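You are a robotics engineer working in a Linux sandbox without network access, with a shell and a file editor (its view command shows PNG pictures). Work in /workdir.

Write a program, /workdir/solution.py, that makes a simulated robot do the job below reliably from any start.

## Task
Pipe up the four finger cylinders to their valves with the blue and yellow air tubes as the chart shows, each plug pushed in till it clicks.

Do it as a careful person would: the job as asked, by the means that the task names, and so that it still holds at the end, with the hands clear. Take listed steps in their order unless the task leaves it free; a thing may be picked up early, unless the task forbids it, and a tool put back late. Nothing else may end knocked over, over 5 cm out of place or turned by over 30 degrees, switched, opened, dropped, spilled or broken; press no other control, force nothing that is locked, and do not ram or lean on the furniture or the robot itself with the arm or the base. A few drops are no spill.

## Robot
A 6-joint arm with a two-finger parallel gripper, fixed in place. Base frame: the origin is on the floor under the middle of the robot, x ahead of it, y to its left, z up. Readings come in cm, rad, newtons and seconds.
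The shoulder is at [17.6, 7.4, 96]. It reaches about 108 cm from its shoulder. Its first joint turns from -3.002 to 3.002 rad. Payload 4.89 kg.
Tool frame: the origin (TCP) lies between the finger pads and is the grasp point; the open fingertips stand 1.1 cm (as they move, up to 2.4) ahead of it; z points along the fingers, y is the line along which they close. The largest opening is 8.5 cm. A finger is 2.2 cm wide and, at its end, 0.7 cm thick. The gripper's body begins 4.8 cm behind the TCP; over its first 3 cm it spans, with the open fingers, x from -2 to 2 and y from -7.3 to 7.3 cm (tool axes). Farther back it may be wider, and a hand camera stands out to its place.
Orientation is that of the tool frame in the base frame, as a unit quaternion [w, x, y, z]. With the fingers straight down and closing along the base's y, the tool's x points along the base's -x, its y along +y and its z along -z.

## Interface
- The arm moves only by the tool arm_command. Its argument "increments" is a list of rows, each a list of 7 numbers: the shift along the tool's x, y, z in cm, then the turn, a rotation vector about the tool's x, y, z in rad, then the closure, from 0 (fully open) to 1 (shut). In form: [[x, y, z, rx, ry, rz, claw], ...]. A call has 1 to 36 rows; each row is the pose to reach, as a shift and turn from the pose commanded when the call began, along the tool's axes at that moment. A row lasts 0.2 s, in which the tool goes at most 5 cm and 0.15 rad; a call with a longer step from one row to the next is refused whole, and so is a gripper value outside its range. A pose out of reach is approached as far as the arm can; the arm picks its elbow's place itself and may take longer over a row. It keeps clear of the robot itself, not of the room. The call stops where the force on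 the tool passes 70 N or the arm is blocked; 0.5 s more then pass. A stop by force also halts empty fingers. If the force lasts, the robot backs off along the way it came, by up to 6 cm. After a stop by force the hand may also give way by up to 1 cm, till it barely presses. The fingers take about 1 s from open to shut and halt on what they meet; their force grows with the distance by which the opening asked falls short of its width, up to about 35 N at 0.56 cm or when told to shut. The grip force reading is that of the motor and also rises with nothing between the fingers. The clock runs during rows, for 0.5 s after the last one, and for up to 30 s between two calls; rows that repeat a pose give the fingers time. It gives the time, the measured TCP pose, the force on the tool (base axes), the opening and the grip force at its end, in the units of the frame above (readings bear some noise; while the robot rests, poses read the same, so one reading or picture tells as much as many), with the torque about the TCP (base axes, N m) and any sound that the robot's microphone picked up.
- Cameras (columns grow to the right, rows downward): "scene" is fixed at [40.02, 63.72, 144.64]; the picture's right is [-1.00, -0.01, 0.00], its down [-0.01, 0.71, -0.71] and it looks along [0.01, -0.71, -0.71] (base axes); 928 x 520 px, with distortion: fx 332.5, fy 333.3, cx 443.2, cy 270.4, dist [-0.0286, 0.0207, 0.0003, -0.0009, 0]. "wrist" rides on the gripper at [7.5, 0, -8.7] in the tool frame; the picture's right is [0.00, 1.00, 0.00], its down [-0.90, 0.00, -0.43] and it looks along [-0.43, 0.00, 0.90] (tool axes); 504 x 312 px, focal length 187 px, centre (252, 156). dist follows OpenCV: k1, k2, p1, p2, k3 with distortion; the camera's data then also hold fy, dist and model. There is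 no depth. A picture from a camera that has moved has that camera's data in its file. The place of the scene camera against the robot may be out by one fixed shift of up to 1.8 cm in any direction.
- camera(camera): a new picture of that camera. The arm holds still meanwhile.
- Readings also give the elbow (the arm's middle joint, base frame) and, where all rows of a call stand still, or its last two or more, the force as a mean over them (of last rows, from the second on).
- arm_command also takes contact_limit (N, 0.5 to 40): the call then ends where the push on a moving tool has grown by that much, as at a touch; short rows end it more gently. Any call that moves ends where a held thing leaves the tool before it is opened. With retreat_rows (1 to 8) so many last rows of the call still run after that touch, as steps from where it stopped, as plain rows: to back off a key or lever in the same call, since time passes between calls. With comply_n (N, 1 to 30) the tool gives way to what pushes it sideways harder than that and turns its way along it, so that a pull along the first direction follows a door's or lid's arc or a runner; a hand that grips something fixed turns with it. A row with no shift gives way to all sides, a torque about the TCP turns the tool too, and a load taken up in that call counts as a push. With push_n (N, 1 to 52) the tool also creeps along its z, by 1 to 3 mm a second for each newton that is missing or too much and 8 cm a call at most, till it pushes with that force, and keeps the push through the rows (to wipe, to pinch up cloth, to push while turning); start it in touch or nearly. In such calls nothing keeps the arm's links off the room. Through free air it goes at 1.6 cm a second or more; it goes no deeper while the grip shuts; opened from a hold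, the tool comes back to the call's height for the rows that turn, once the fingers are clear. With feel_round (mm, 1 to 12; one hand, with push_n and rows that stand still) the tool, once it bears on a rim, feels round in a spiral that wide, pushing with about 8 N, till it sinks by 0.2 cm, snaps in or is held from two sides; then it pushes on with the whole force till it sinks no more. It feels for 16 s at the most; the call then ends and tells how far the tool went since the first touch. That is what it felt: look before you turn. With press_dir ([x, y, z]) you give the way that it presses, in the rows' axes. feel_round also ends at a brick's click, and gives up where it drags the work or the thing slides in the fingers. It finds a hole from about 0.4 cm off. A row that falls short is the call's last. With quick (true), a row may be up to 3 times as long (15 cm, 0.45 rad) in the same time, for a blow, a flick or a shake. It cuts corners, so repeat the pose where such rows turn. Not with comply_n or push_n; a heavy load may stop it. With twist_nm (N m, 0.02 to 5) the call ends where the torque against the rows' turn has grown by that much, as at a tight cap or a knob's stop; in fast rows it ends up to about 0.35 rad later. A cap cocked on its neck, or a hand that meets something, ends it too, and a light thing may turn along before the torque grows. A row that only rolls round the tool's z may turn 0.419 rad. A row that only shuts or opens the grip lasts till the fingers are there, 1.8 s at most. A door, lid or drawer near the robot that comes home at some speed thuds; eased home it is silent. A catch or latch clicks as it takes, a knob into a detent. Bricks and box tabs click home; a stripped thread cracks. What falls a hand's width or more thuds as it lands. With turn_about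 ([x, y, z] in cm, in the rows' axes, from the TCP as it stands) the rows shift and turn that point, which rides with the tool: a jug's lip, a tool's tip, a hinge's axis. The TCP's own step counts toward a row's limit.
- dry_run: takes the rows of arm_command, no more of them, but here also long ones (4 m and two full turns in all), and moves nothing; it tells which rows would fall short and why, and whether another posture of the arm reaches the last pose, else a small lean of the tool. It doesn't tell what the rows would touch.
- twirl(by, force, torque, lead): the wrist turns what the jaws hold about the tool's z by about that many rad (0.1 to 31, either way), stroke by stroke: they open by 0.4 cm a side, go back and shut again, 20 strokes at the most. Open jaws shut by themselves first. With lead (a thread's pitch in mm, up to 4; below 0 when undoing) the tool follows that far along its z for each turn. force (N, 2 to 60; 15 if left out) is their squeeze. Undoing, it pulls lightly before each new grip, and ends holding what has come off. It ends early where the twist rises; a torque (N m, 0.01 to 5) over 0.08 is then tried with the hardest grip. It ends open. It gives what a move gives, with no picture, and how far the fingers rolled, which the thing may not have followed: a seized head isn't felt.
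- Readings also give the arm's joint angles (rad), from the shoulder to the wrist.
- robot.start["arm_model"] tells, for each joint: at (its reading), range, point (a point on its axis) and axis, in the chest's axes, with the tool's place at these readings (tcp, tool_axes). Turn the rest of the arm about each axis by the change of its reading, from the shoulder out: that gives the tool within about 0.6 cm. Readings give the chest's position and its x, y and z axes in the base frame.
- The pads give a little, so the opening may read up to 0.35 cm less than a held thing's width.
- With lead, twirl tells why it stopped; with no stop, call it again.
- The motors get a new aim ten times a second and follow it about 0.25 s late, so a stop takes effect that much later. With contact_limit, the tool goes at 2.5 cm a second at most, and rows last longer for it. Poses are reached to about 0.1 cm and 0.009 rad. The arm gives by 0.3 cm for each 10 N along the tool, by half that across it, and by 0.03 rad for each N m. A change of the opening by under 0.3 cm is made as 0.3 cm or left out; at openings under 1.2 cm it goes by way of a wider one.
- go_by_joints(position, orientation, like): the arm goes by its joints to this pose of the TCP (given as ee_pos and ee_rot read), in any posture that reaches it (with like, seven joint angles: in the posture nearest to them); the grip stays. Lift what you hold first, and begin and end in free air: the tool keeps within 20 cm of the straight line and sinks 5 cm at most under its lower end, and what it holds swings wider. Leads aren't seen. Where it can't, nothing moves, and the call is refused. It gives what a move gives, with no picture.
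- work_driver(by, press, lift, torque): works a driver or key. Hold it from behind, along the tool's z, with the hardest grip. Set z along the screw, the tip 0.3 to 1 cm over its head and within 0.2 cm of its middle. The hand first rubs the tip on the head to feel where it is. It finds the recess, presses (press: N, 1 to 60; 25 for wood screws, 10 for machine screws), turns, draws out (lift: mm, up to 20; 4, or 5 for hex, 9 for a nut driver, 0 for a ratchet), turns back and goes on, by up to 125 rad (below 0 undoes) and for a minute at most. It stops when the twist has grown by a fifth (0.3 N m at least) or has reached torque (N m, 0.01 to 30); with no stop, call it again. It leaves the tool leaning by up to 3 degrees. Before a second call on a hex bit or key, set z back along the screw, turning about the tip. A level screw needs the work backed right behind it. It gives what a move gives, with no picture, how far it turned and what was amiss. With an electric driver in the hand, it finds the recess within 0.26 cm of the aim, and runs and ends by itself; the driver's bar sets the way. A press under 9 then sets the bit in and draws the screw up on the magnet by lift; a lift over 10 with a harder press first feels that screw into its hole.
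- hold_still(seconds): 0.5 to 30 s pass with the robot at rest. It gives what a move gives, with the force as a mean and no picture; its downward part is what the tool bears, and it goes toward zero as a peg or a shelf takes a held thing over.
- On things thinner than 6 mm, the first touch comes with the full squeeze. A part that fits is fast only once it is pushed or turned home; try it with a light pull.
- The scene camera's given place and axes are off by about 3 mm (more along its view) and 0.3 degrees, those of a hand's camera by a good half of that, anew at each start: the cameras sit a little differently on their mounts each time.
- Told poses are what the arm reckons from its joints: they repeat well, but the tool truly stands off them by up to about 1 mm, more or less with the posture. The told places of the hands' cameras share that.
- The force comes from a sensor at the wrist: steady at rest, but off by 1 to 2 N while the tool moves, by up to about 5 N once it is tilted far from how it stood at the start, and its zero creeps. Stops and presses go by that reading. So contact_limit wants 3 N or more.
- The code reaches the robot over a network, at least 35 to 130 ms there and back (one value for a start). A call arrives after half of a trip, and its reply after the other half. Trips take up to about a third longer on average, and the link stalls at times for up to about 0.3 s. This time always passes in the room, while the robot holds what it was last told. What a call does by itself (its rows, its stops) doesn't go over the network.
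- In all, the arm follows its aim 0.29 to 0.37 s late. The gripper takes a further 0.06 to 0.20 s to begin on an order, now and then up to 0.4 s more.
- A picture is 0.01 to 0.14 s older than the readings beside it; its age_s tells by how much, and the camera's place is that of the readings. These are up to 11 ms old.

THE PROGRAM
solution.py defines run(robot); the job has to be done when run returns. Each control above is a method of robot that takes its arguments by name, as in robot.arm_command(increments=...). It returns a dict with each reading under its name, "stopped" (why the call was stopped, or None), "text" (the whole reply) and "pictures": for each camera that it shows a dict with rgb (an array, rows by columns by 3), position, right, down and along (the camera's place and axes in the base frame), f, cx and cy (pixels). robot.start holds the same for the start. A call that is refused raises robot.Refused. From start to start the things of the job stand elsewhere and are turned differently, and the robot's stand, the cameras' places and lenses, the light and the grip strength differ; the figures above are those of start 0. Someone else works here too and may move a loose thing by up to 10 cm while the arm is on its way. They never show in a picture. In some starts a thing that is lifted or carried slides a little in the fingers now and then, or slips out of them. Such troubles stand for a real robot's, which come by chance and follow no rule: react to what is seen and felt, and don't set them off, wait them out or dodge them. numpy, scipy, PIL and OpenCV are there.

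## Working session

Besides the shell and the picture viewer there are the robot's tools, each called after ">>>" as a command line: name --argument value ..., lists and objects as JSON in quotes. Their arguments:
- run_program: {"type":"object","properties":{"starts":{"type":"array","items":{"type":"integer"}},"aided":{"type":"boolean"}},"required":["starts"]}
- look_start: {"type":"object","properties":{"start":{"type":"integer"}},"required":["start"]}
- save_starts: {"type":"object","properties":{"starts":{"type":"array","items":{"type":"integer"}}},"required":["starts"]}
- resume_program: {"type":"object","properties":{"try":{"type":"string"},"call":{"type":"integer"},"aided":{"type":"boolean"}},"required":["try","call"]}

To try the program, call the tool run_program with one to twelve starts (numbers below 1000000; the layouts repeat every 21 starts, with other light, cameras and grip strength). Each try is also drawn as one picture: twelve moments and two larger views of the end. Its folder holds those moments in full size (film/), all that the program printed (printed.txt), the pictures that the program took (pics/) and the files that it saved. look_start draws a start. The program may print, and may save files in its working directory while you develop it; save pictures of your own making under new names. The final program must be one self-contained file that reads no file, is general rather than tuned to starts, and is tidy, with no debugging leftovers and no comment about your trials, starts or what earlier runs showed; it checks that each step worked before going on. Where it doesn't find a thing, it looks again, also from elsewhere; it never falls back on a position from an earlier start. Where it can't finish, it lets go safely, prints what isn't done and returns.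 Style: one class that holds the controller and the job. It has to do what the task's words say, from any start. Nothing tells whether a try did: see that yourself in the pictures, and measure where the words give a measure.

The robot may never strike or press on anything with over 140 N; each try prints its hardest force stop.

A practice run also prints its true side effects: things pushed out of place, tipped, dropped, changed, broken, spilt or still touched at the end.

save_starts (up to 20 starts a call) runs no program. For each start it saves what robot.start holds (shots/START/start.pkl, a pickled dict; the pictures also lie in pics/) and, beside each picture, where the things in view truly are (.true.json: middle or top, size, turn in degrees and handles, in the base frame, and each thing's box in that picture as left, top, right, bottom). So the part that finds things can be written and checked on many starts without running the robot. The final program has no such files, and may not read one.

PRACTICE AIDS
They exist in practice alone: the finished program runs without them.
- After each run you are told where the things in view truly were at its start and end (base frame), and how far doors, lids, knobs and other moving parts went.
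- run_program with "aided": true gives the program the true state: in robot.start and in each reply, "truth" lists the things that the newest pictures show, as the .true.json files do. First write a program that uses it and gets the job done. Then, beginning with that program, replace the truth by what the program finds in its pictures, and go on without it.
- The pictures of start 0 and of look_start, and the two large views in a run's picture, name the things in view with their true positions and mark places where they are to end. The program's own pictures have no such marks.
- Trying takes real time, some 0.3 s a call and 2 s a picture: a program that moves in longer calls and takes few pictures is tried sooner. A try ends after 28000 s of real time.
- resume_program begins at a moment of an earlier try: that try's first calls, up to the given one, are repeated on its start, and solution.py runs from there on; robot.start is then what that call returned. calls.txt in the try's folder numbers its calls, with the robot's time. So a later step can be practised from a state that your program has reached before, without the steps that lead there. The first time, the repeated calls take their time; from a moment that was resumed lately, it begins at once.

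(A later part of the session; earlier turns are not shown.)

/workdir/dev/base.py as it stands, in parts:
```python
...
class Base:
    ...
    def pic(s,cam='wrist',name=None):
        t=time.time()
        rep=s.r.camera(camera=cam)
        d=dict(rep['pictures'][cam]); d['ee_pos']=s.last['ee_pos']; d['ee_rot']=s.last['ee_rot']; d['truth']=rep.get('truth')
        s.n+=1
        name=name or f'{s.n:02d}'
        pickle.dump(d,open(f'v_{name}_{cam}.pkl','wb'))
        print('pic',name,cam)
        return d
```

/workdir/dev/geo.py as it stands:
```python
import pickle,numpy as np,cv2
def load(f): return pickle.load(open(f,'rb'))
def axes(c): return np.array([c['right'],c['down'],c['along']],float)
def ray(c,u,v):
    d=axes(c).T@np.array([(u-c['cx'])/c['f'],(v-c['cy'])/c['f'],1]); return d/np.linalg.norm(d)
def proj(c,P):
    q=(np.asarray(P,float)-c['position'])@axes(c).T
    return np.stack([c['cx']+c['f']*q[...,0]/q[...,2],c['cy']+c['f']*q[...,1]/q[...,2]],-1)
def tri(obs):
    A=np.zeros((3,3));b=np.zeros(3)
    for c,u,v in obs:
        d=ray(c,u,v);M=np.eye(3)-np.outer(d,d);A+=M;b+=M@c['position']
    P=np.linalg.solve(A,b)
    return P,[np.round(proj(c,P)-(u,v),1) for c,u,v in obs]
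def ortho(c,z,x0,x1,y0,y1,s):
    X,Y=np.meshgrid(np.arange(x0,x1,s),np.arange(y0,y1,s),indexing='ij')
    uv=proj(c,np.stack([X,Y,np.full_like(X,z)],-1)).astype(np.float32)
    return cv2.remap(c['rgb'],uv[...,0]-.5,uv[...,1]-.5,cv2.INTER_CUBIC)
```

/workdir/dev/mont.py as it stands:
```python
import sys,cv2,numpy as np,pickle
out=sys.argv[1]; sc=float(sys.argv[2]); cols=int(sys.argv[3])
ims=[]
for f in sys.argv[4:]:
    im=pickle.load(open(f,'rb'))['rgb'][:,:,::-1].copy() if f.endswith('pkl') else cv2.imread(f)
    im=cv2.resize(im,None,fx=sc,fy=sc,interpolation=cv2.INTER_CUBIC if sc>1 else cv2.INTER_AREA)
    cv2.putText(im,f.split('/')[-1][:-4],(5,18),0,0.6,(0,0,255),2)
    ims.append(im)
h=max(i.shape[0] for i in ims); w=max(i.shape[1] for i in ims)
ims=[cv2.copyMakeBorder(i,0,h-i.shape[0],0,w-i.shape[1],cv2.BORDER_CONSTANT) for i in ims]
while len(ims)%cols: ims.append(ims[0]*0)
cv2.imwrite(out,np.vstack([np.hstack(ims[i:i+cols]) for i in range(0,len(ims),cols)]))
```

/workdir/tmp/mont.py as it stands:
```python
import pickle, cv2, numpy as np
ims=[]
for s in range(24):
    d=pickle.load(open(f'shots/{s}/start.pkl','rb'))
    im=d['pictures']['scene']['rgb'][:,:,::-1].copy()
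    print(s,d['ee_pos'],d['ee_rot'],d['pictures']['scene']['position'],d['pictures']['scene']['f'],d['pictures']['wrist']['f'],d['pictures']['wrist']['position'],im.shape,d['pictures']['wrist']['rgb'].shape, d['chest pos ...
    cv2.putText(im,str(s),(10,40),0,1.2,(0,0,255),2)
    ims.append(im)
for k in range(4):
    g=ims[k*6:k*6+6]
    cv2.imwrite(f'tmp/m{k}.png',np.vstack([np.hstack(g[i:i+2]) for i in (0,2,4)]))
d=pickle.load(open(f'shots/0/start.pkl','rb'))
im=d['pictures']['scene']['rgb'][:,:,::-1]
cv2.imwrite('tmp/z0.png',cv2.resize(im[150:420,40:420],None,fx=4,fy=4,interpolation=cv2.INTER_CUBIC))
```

View /workdir/tmp/a.png

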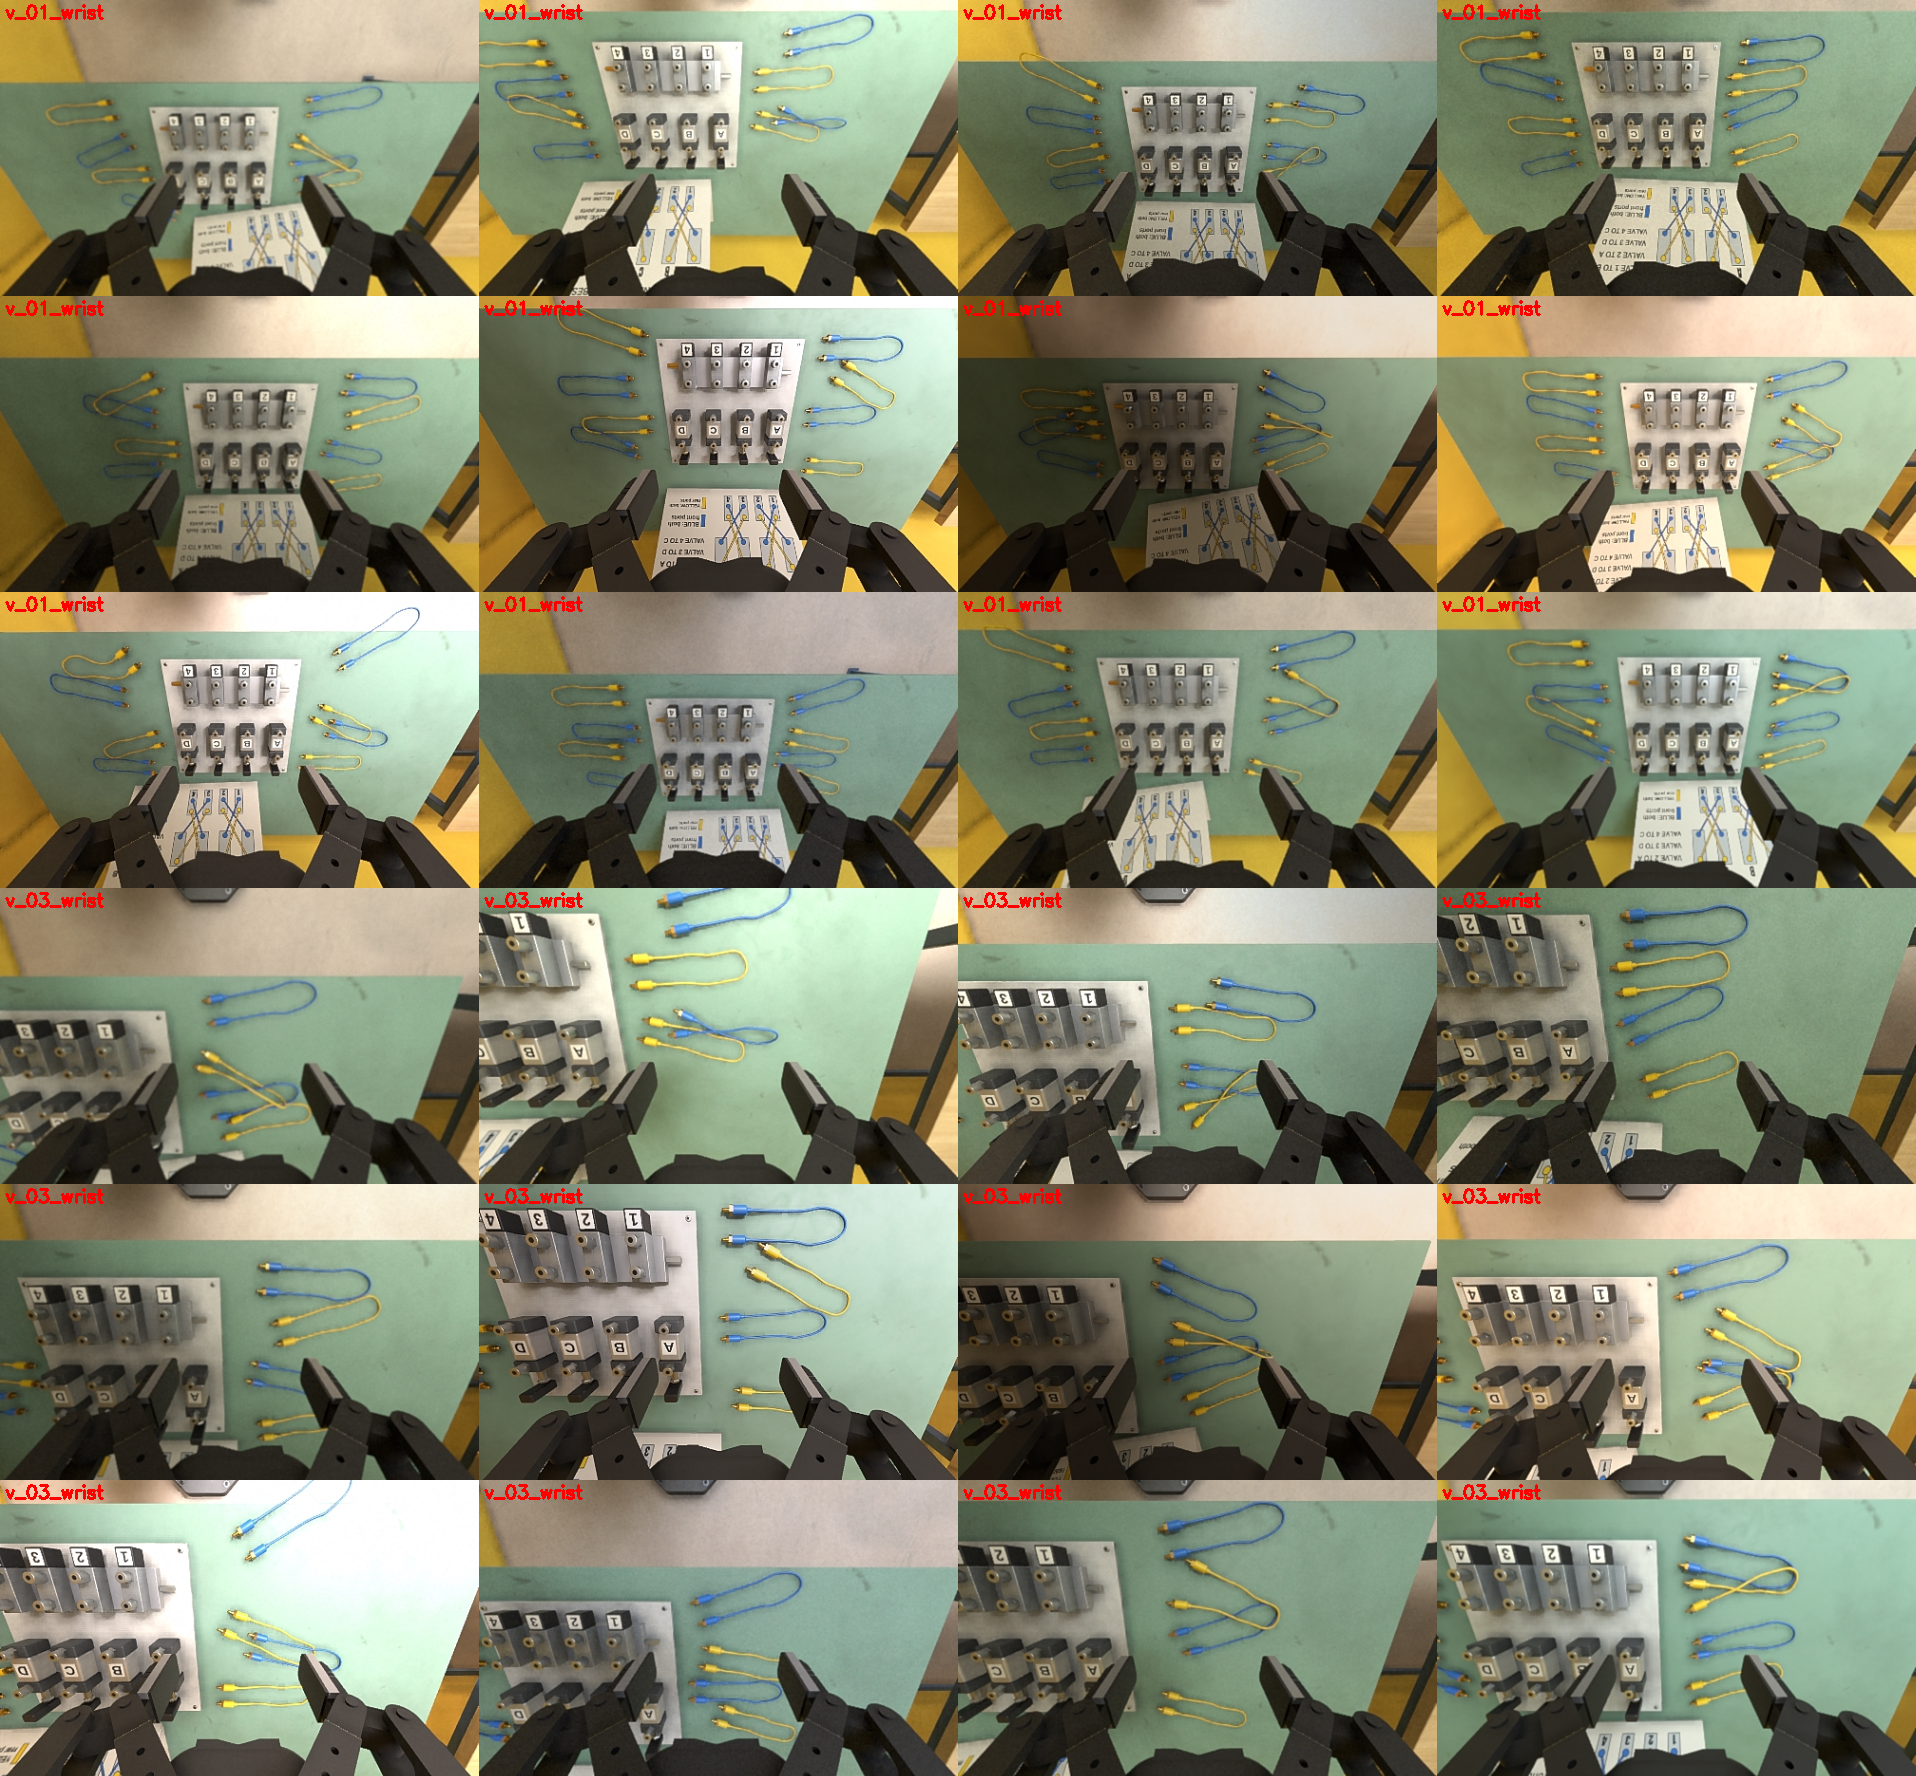

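```bash
cd /workdir; python3 - <<'E'
import pickle,cv2,numpy as np
rows=[]
for s,(x,y) in ((4,(210,45)),(20,(185,100)),(7,(215,140)),(2,(235,15)),(1,(140,60))):
    im=pickle.load(open(f'runs/005_start{s}/v_03_wrist.pkl','rb'))['rgb'][y:y+110,x:x+110].astype(np.float32)
    R,G,B=im[...,0],im[...,1],im[...,2]
    mx=im.max(-1)+8
    f=[im[:,:,::-1]]
    for g in ((B-R)/mx*2, (B-G)/mx*2+.5,(R-B)/mx*1.4,(R-G)/mx*2+.4):
        f.append(cv2.applyColorMap(np.clip(g*255,0,255).astype(np.uint8),cv2.COLORMAP_TURBO))
    rows.append(cv2.resize(np.hstack(f).astype(np.uint8),None,fx=3,fy=3,interpolation=cv2.INTER_NEAREST))
cv2.imwrite('tmp/a.png',np.vstack(rows))
E
```

```text
(no output)
```

View /workdir/tmp/a.png

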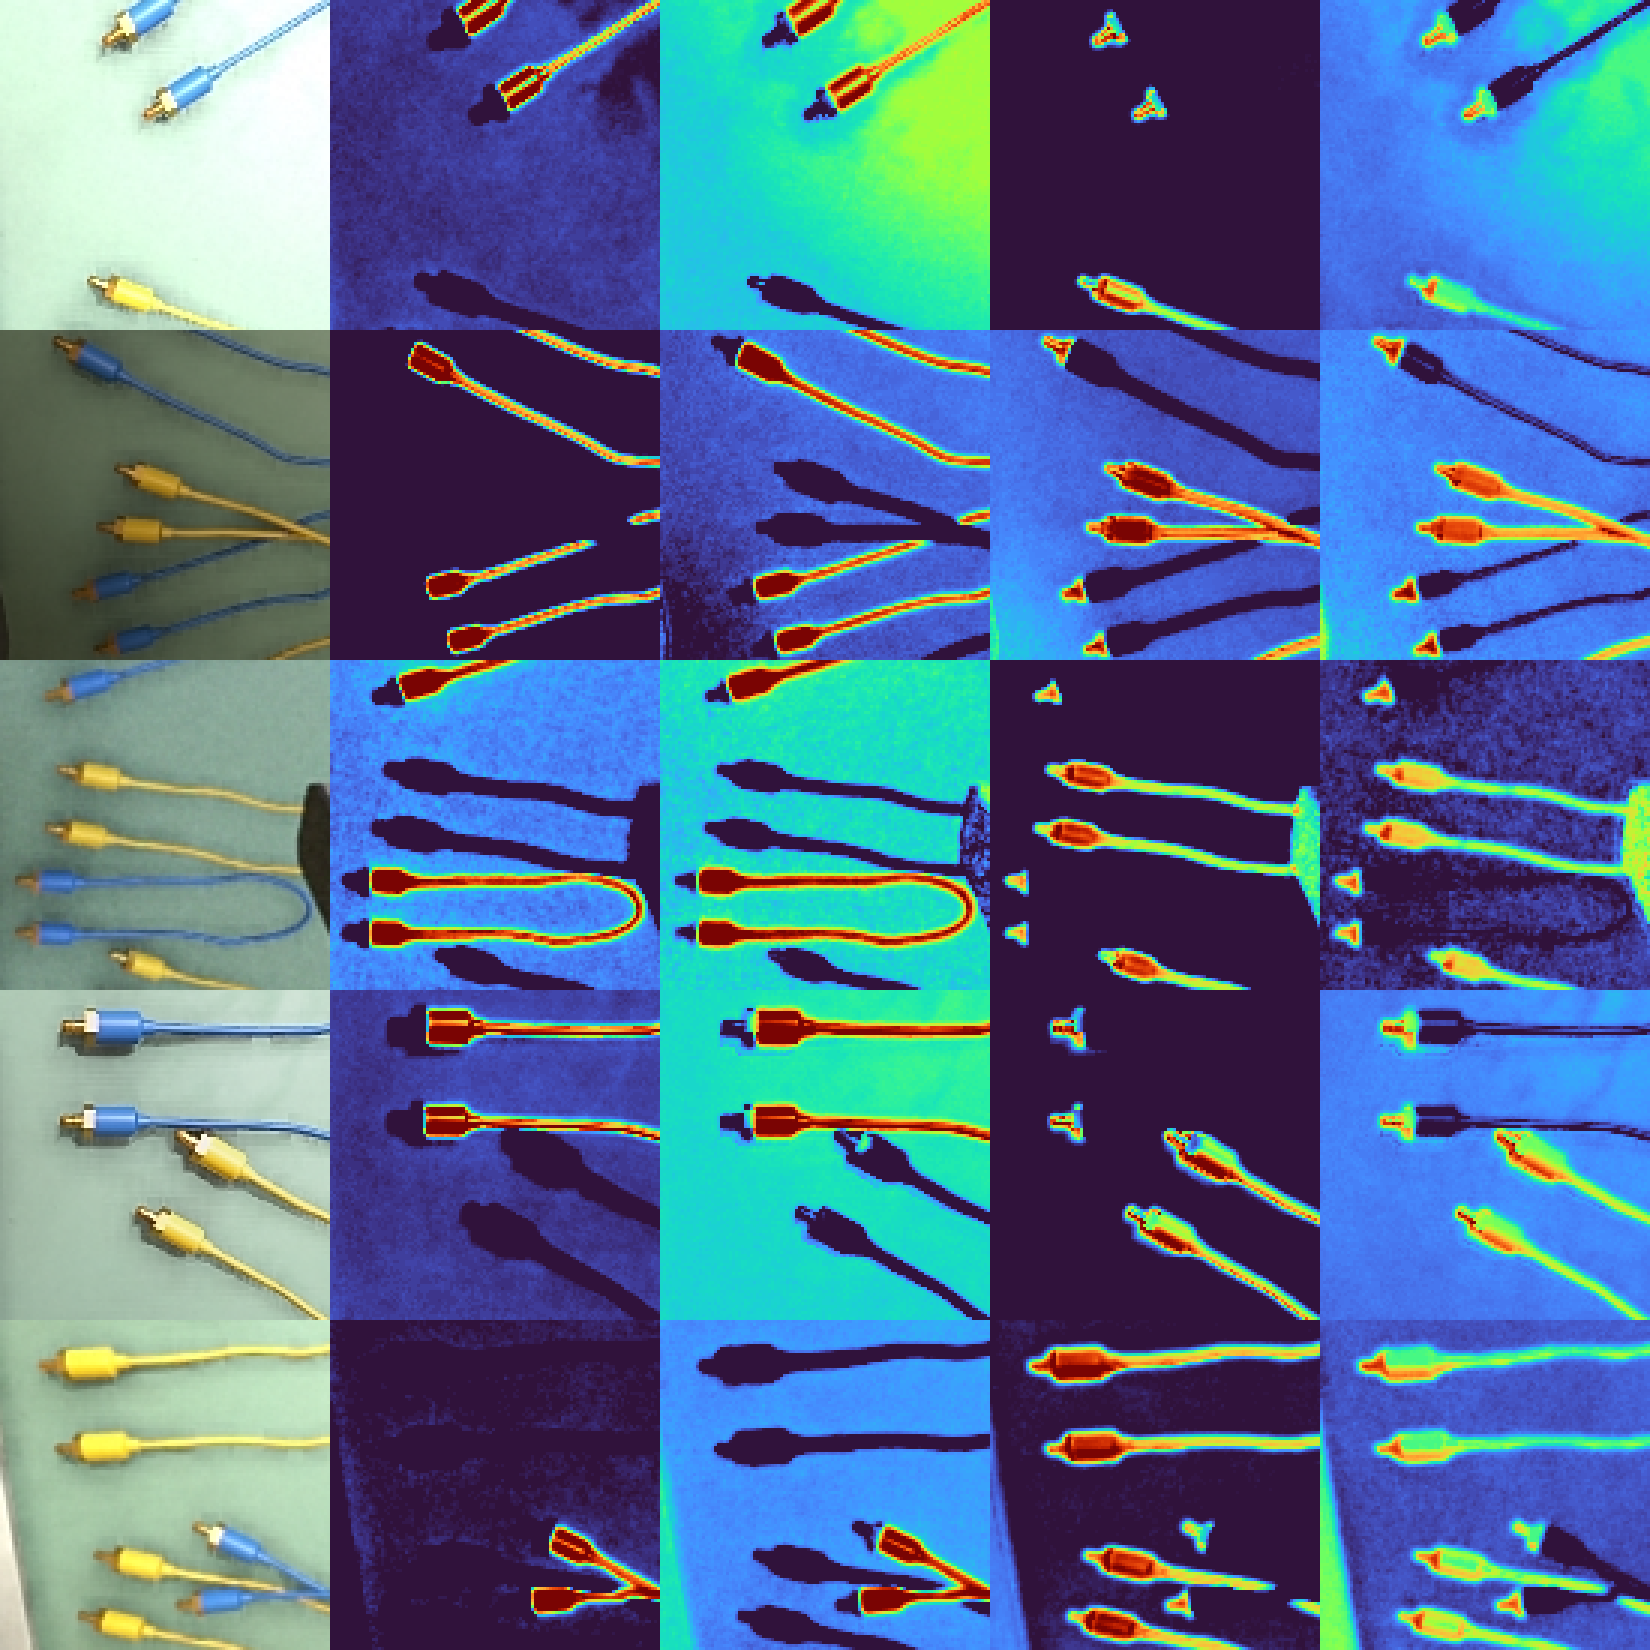

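```bash
cd /workdir; cat > tmp/g.py <<'E'
import sys; sys.path.insert(0,'dev')
from geo import *
def projd(c,P):
    q=(np.asarray(P,float)-c['position'])@axes(c).T
    x,y=q[...,0]/q[...,2],q[...,1]/q[...,2]
    if 'dist' in c:
        k1,k2,p1,p2,k3=c['dist']; r=x*x+y*y; f=1+k1*r+k2*r*r
        x,y=x*f+2*p1*x*y+p2*(r+2*x*x),y*f+p1*(r+2*y*y)+2*p2*x*y
    return np.stack([c['cx']+c['f']*x,c['cy']+c.get('fy',c['f'])*y],-1)
def grid(im,step,lab0,lab1):
    im=np.ascontiguousarray(im[:,:,::-1])
    for k in range(0,im.shape[1],step):
        cv2.line(im,(k,0),(k,8),(0,0,255)); 
        if k%(2*step)==0: cv2.putText(im,str(lab0+k//step),(k-6,20),0,0.35,(0,0,255))
    for k in range(0,im.shape[0],step):
        cv2.line(im,(0,k),(8,k),(0,0,255))
        if k%(2*step)==0: cv2.putText(im,str(lab1+k//step),(10,k+4),0,0.35,(0,0,255))
    return im
if __name__=='__main__':
  o=[]
  for s in (14,13,4):
    d=load(f'shots/{s}/start.pkl'); c=d['pictures']['scene']; p=np.array(d['ee_pos'])
    Z,X=np.meshgrid(np.arange(-30,4,.05),np.arange(-12,14,.05),indexing='ij')
    uv=projd(c,p+np.stack([-X,0*X,-Z],-1)).astype(np.float32)
    im=cv2.remap(c['rgb'],uv[...,0]-.5,uv[...,1]-.5,cv2.INTER_CUBIC)
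    im=(255*(im/255)**.55).astype(np.uint8)
    o.append(grid(im,20,-12,-30))
  cv2.imwrite('tmp/a.png',np.hstack(o))
  o=[]
  c=load('runs/003_start11/v_02_wrist.pkl')
  for z in (74.8,79):
    o.append(grid(ortho(c,z,42,82,-20,20,.05),20,-20,42))
  cv2.imwrite('tmp/b.png',np.hstack(o))
E
python3 tmp/g.py
```

```text
(no output)
```

View /workdir/tmp/a.png

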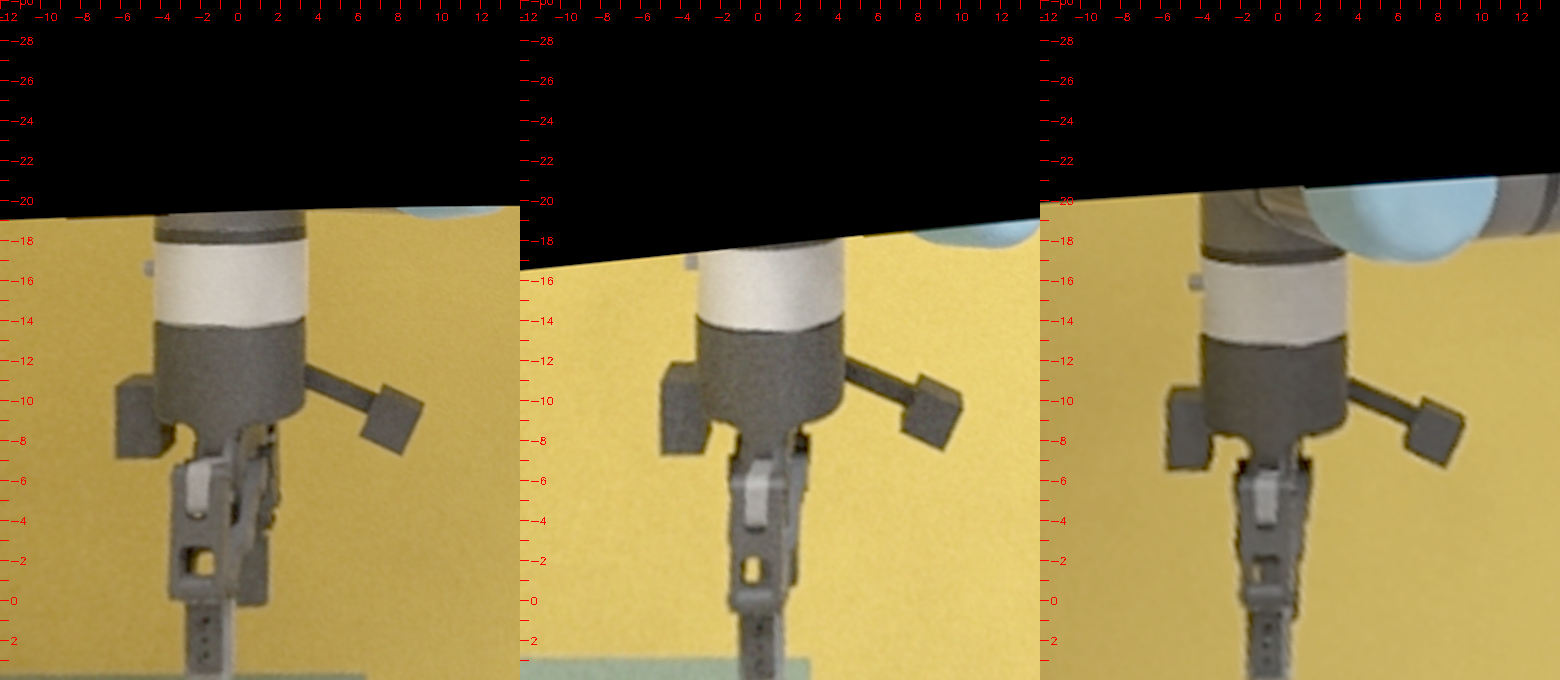

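View /workdir/tmp/b.png

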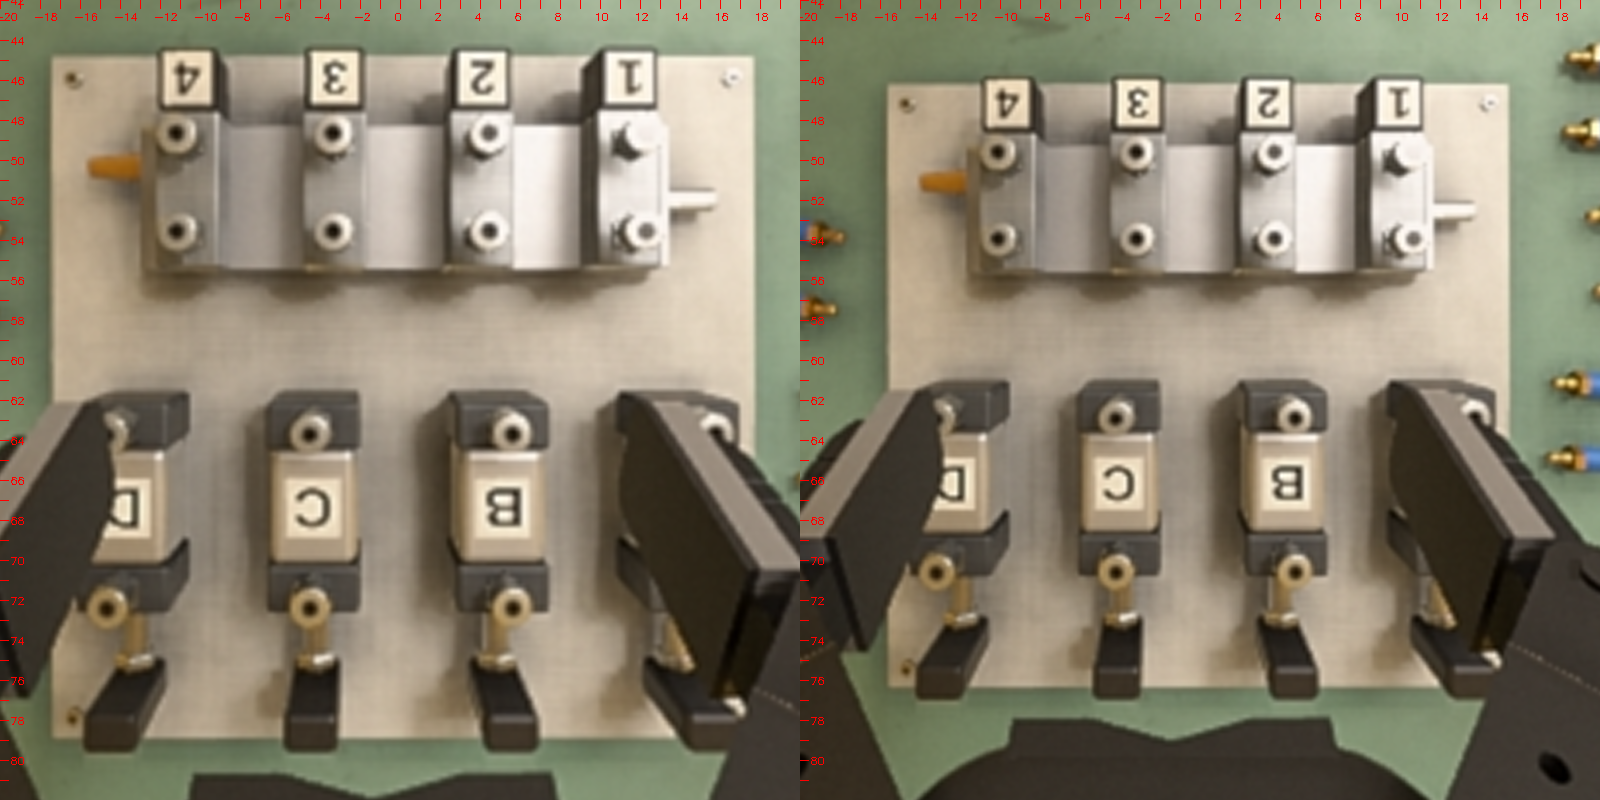

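```bash
cd /workdir; R=runs/003_start11; python3 dev/mont.py tmp/a.png 2 2 $R/v_14_wrist.pkl $R/v_12_wrist.pkl $R/v_13_wrist.pkl runs/004_start11/v_12_wrist.pkl
```

```text
(no output)
```

View /workdir/tmp/a.png

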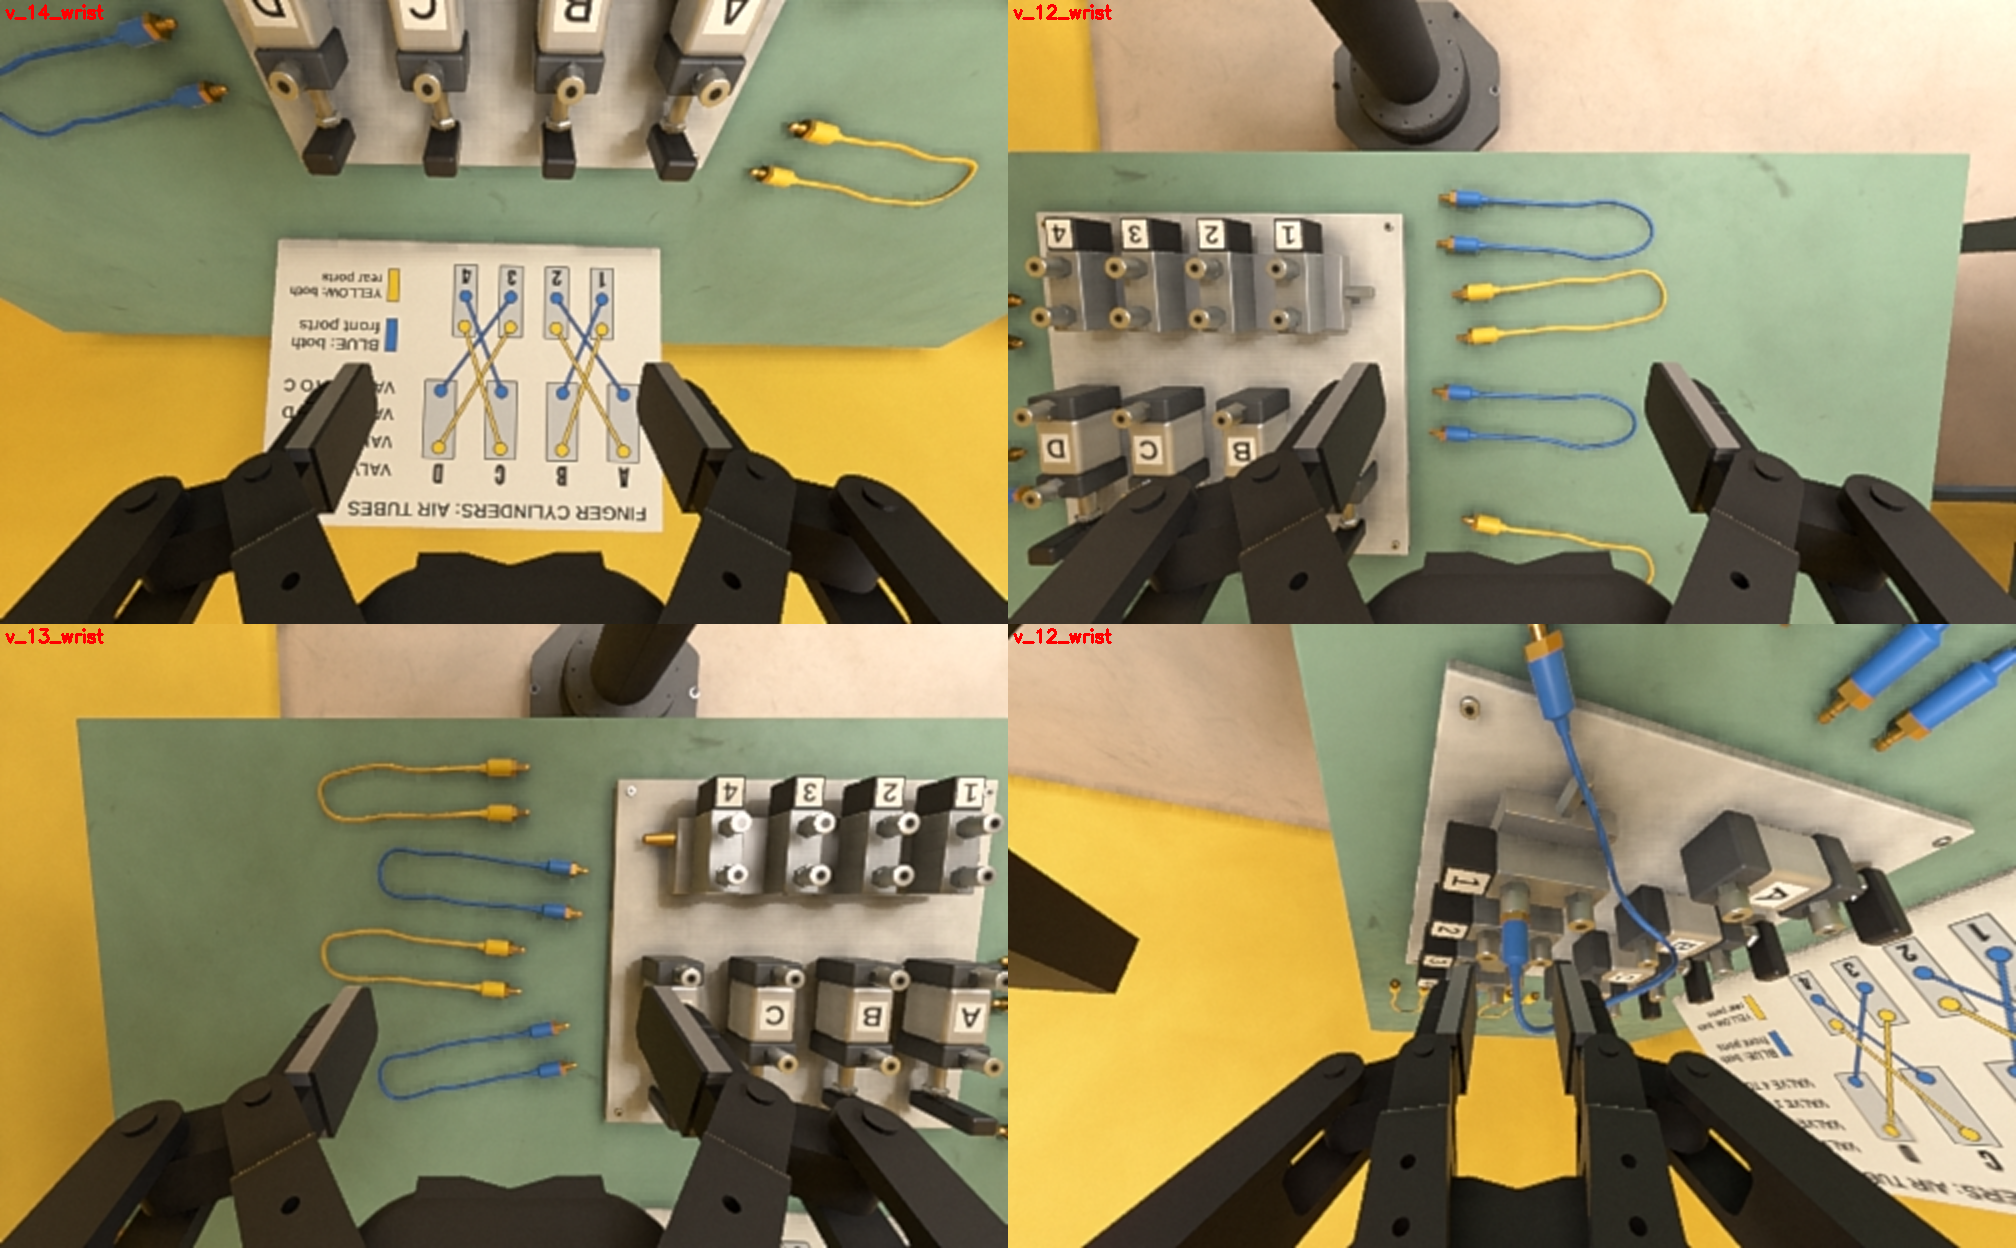

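```bash
cd /workdir; cat > tmp/g2.py <<'E'
import sys; sys.path.insert(0,'dev')
from geo import *
from scipy.optimize import least_squares
a=load('runs/003_start11/v_14_wrist.pkl'); b=load('runs/003_start11/v_12_wrist.pkl'); c=load('runs/003_start11/v_13_wrist.pkl'); d=load('runs/004_start11/v_12_wrist.pkl'); e=load('runs/003_start11/v_01_wrist.pkl')
A=lambda x,y:(a,(x+.5)/2,(y+.5)/2); B=lambda x,y:(b,(x-1007.5)/2,(y+.5)/2); C=lambda x,y:(c,(x+.5)/2,(y-623.5)/2); D=lambda x,y:(d,(x-1007.5)/2,(y-623.5)/2)
def onz(o,z):
    r=ray(*o); return o[0]['position']+r*(z-o[0]['position'][2])/r[2]
print('table',onz(B(1968,154),74),onz(C(77,718),74),onz(A(63,330),74),onz(A(945,347),74))
print('fingerB',tri([A(559,170),C(868,1122),D(1771,968)]))
print('fingerA',tri([A(679,171),D(1888,935)]))
print('fingerC',tri([A(440,168),D(1700,997)]))
print('bottom',onz(A(279,238),74),onz(A(660,248),74))
P={}
for k,o in {'1f':[A(601,299),D(1999,953)],'2f':[A(556,298),D(1923,972)],'3f':[A(510,297),D(1865,988)],'4f':[A(465,296),D(1817,998)],'Df':[A(440,390),D(1856,1081)],'Cf':[A(501,392),D(1926,1078)],'Dr':[A(438,447),D(1890,1131)],'Cr':[A(500,449),D(1970,1134)]}.items():
    P[k],er=tri(o); print(k,P[k].round(2),er)
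pts=np.array(list(P.values())+[onz(A(279,238),74.2),onz(A(660,248),74.2)])
m=pts.mean(0); n=np.linalg.svd(pts-m)[2][2]; print(n,np.degrees(np.arccos(abs(n[2]))))
def onp(o):
    r=ray(*o); return o[0]['position']+r*((m-o[0]['position'])@n)/(r@n)
o0=onp(A(660,248)); o1=onp(A(279,238)); ex=(o1-o0)/np.linalg.norm(o1-o0); ey=np.cross(n,ex); ey*=np.sign(ey[2])
print(o0,o1,onp(A(663,531)))
for k,o in {'tr':A(663,531),'br':A(279,238),'1f':A(601,299),'2f':A(556,298),'3f':A(510,297),'4f':A(465,296),'1r':A(601,329),'4r':A(464,327),'Af':A(623,394),'Bf':A(562,393),'Cf':A(501,392),'Df':A(440,390),'Ar':A(623,451),'Dr':A(438,447),'legB':A(391,335),'legY':A(393,285)}.items():
    q=onp(o)-o0; print(k,round(q@ex,2),round(q@ey,2))
E
python3 tmp/g2.py
```

```text
table [39.02016523 69.71771597 74.        ] [ 38.97203376 -69.64425105  74.        ] [110.09877394 -69.22699799  74.        ] [109.98952212  69.88486202  74.        ]
fingerB (array([75.49482029,  4.33806219, 79.83083653]), [array([-0.3, -1.3]), array([0.9, 1.2]), array([ 0. , -0.1])])
fingerA (array([75.25254968, 12.87592636, 80.46686479]), [array([0.3, 0.5]), array([-0.8, -0.2])])
fingerC (array([75.48546707, -4.22042632, 80.18529388]), [array([-0.,  0.]), array([-0.,  0.])])
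bottom [ 88.96955078 -24.65190304  74.        ] [89.40438239 17.90583667 74.        ]
1f [92.26 11.3  79.22] [array([0.2, 0.3]), array([-0.6, -0.2])]
2f [92.15  6.3  79.26] [array([0.1, 0.2]), array([-0.3, -0.1])]
3f [92.1   1.27 79.35] [array([0.3, 0.4]), array([-0.7, -0.3])]
4f [92.22 -3.75 79.16] [array([0.1, 0.1]), array([-0.2, -0.1])]
Df [97.43 -6.15 88.11] [array([0.2, 0.3]), array([-0.4, -0.3])]
Cf [97.32  0.45 88.22] [array([0.1, 0.2]), array([-0.4, -0.2])]
Dr [99.99 -6.12 93.42] [array([0.1, 0.2]), array([-0.2, -0.2])]
Cr [100.34   0.45  93.39] [array([0.1, 0.1]), array([-0.2, -0.1])]
[ 0.86422591 -0.00961414 -0.50301208] 59.80052178318767
[89.29160278 17.84149587 74.11142175] [ 88.83424544 -24.53718024  74.13562489] [104.54621088  17.78798741 100.32141272]
tr -0.1 30.33
br 42.38 0.0
1f 6.57 5.89
2f 11.54 5.91
3f 16.61 5.93
4f 21.57 5.94
1r 6.55 9.2
4r 21.56 9.35
Af 4.14 16.17
Bf 10.75 16.22
Cf 17.34 16.27
Df 23.93 16.21
Ar 4.13 22.19
Dr 23.92 22.22
legB 29.48 10.42
legY 29.53 4.93
```

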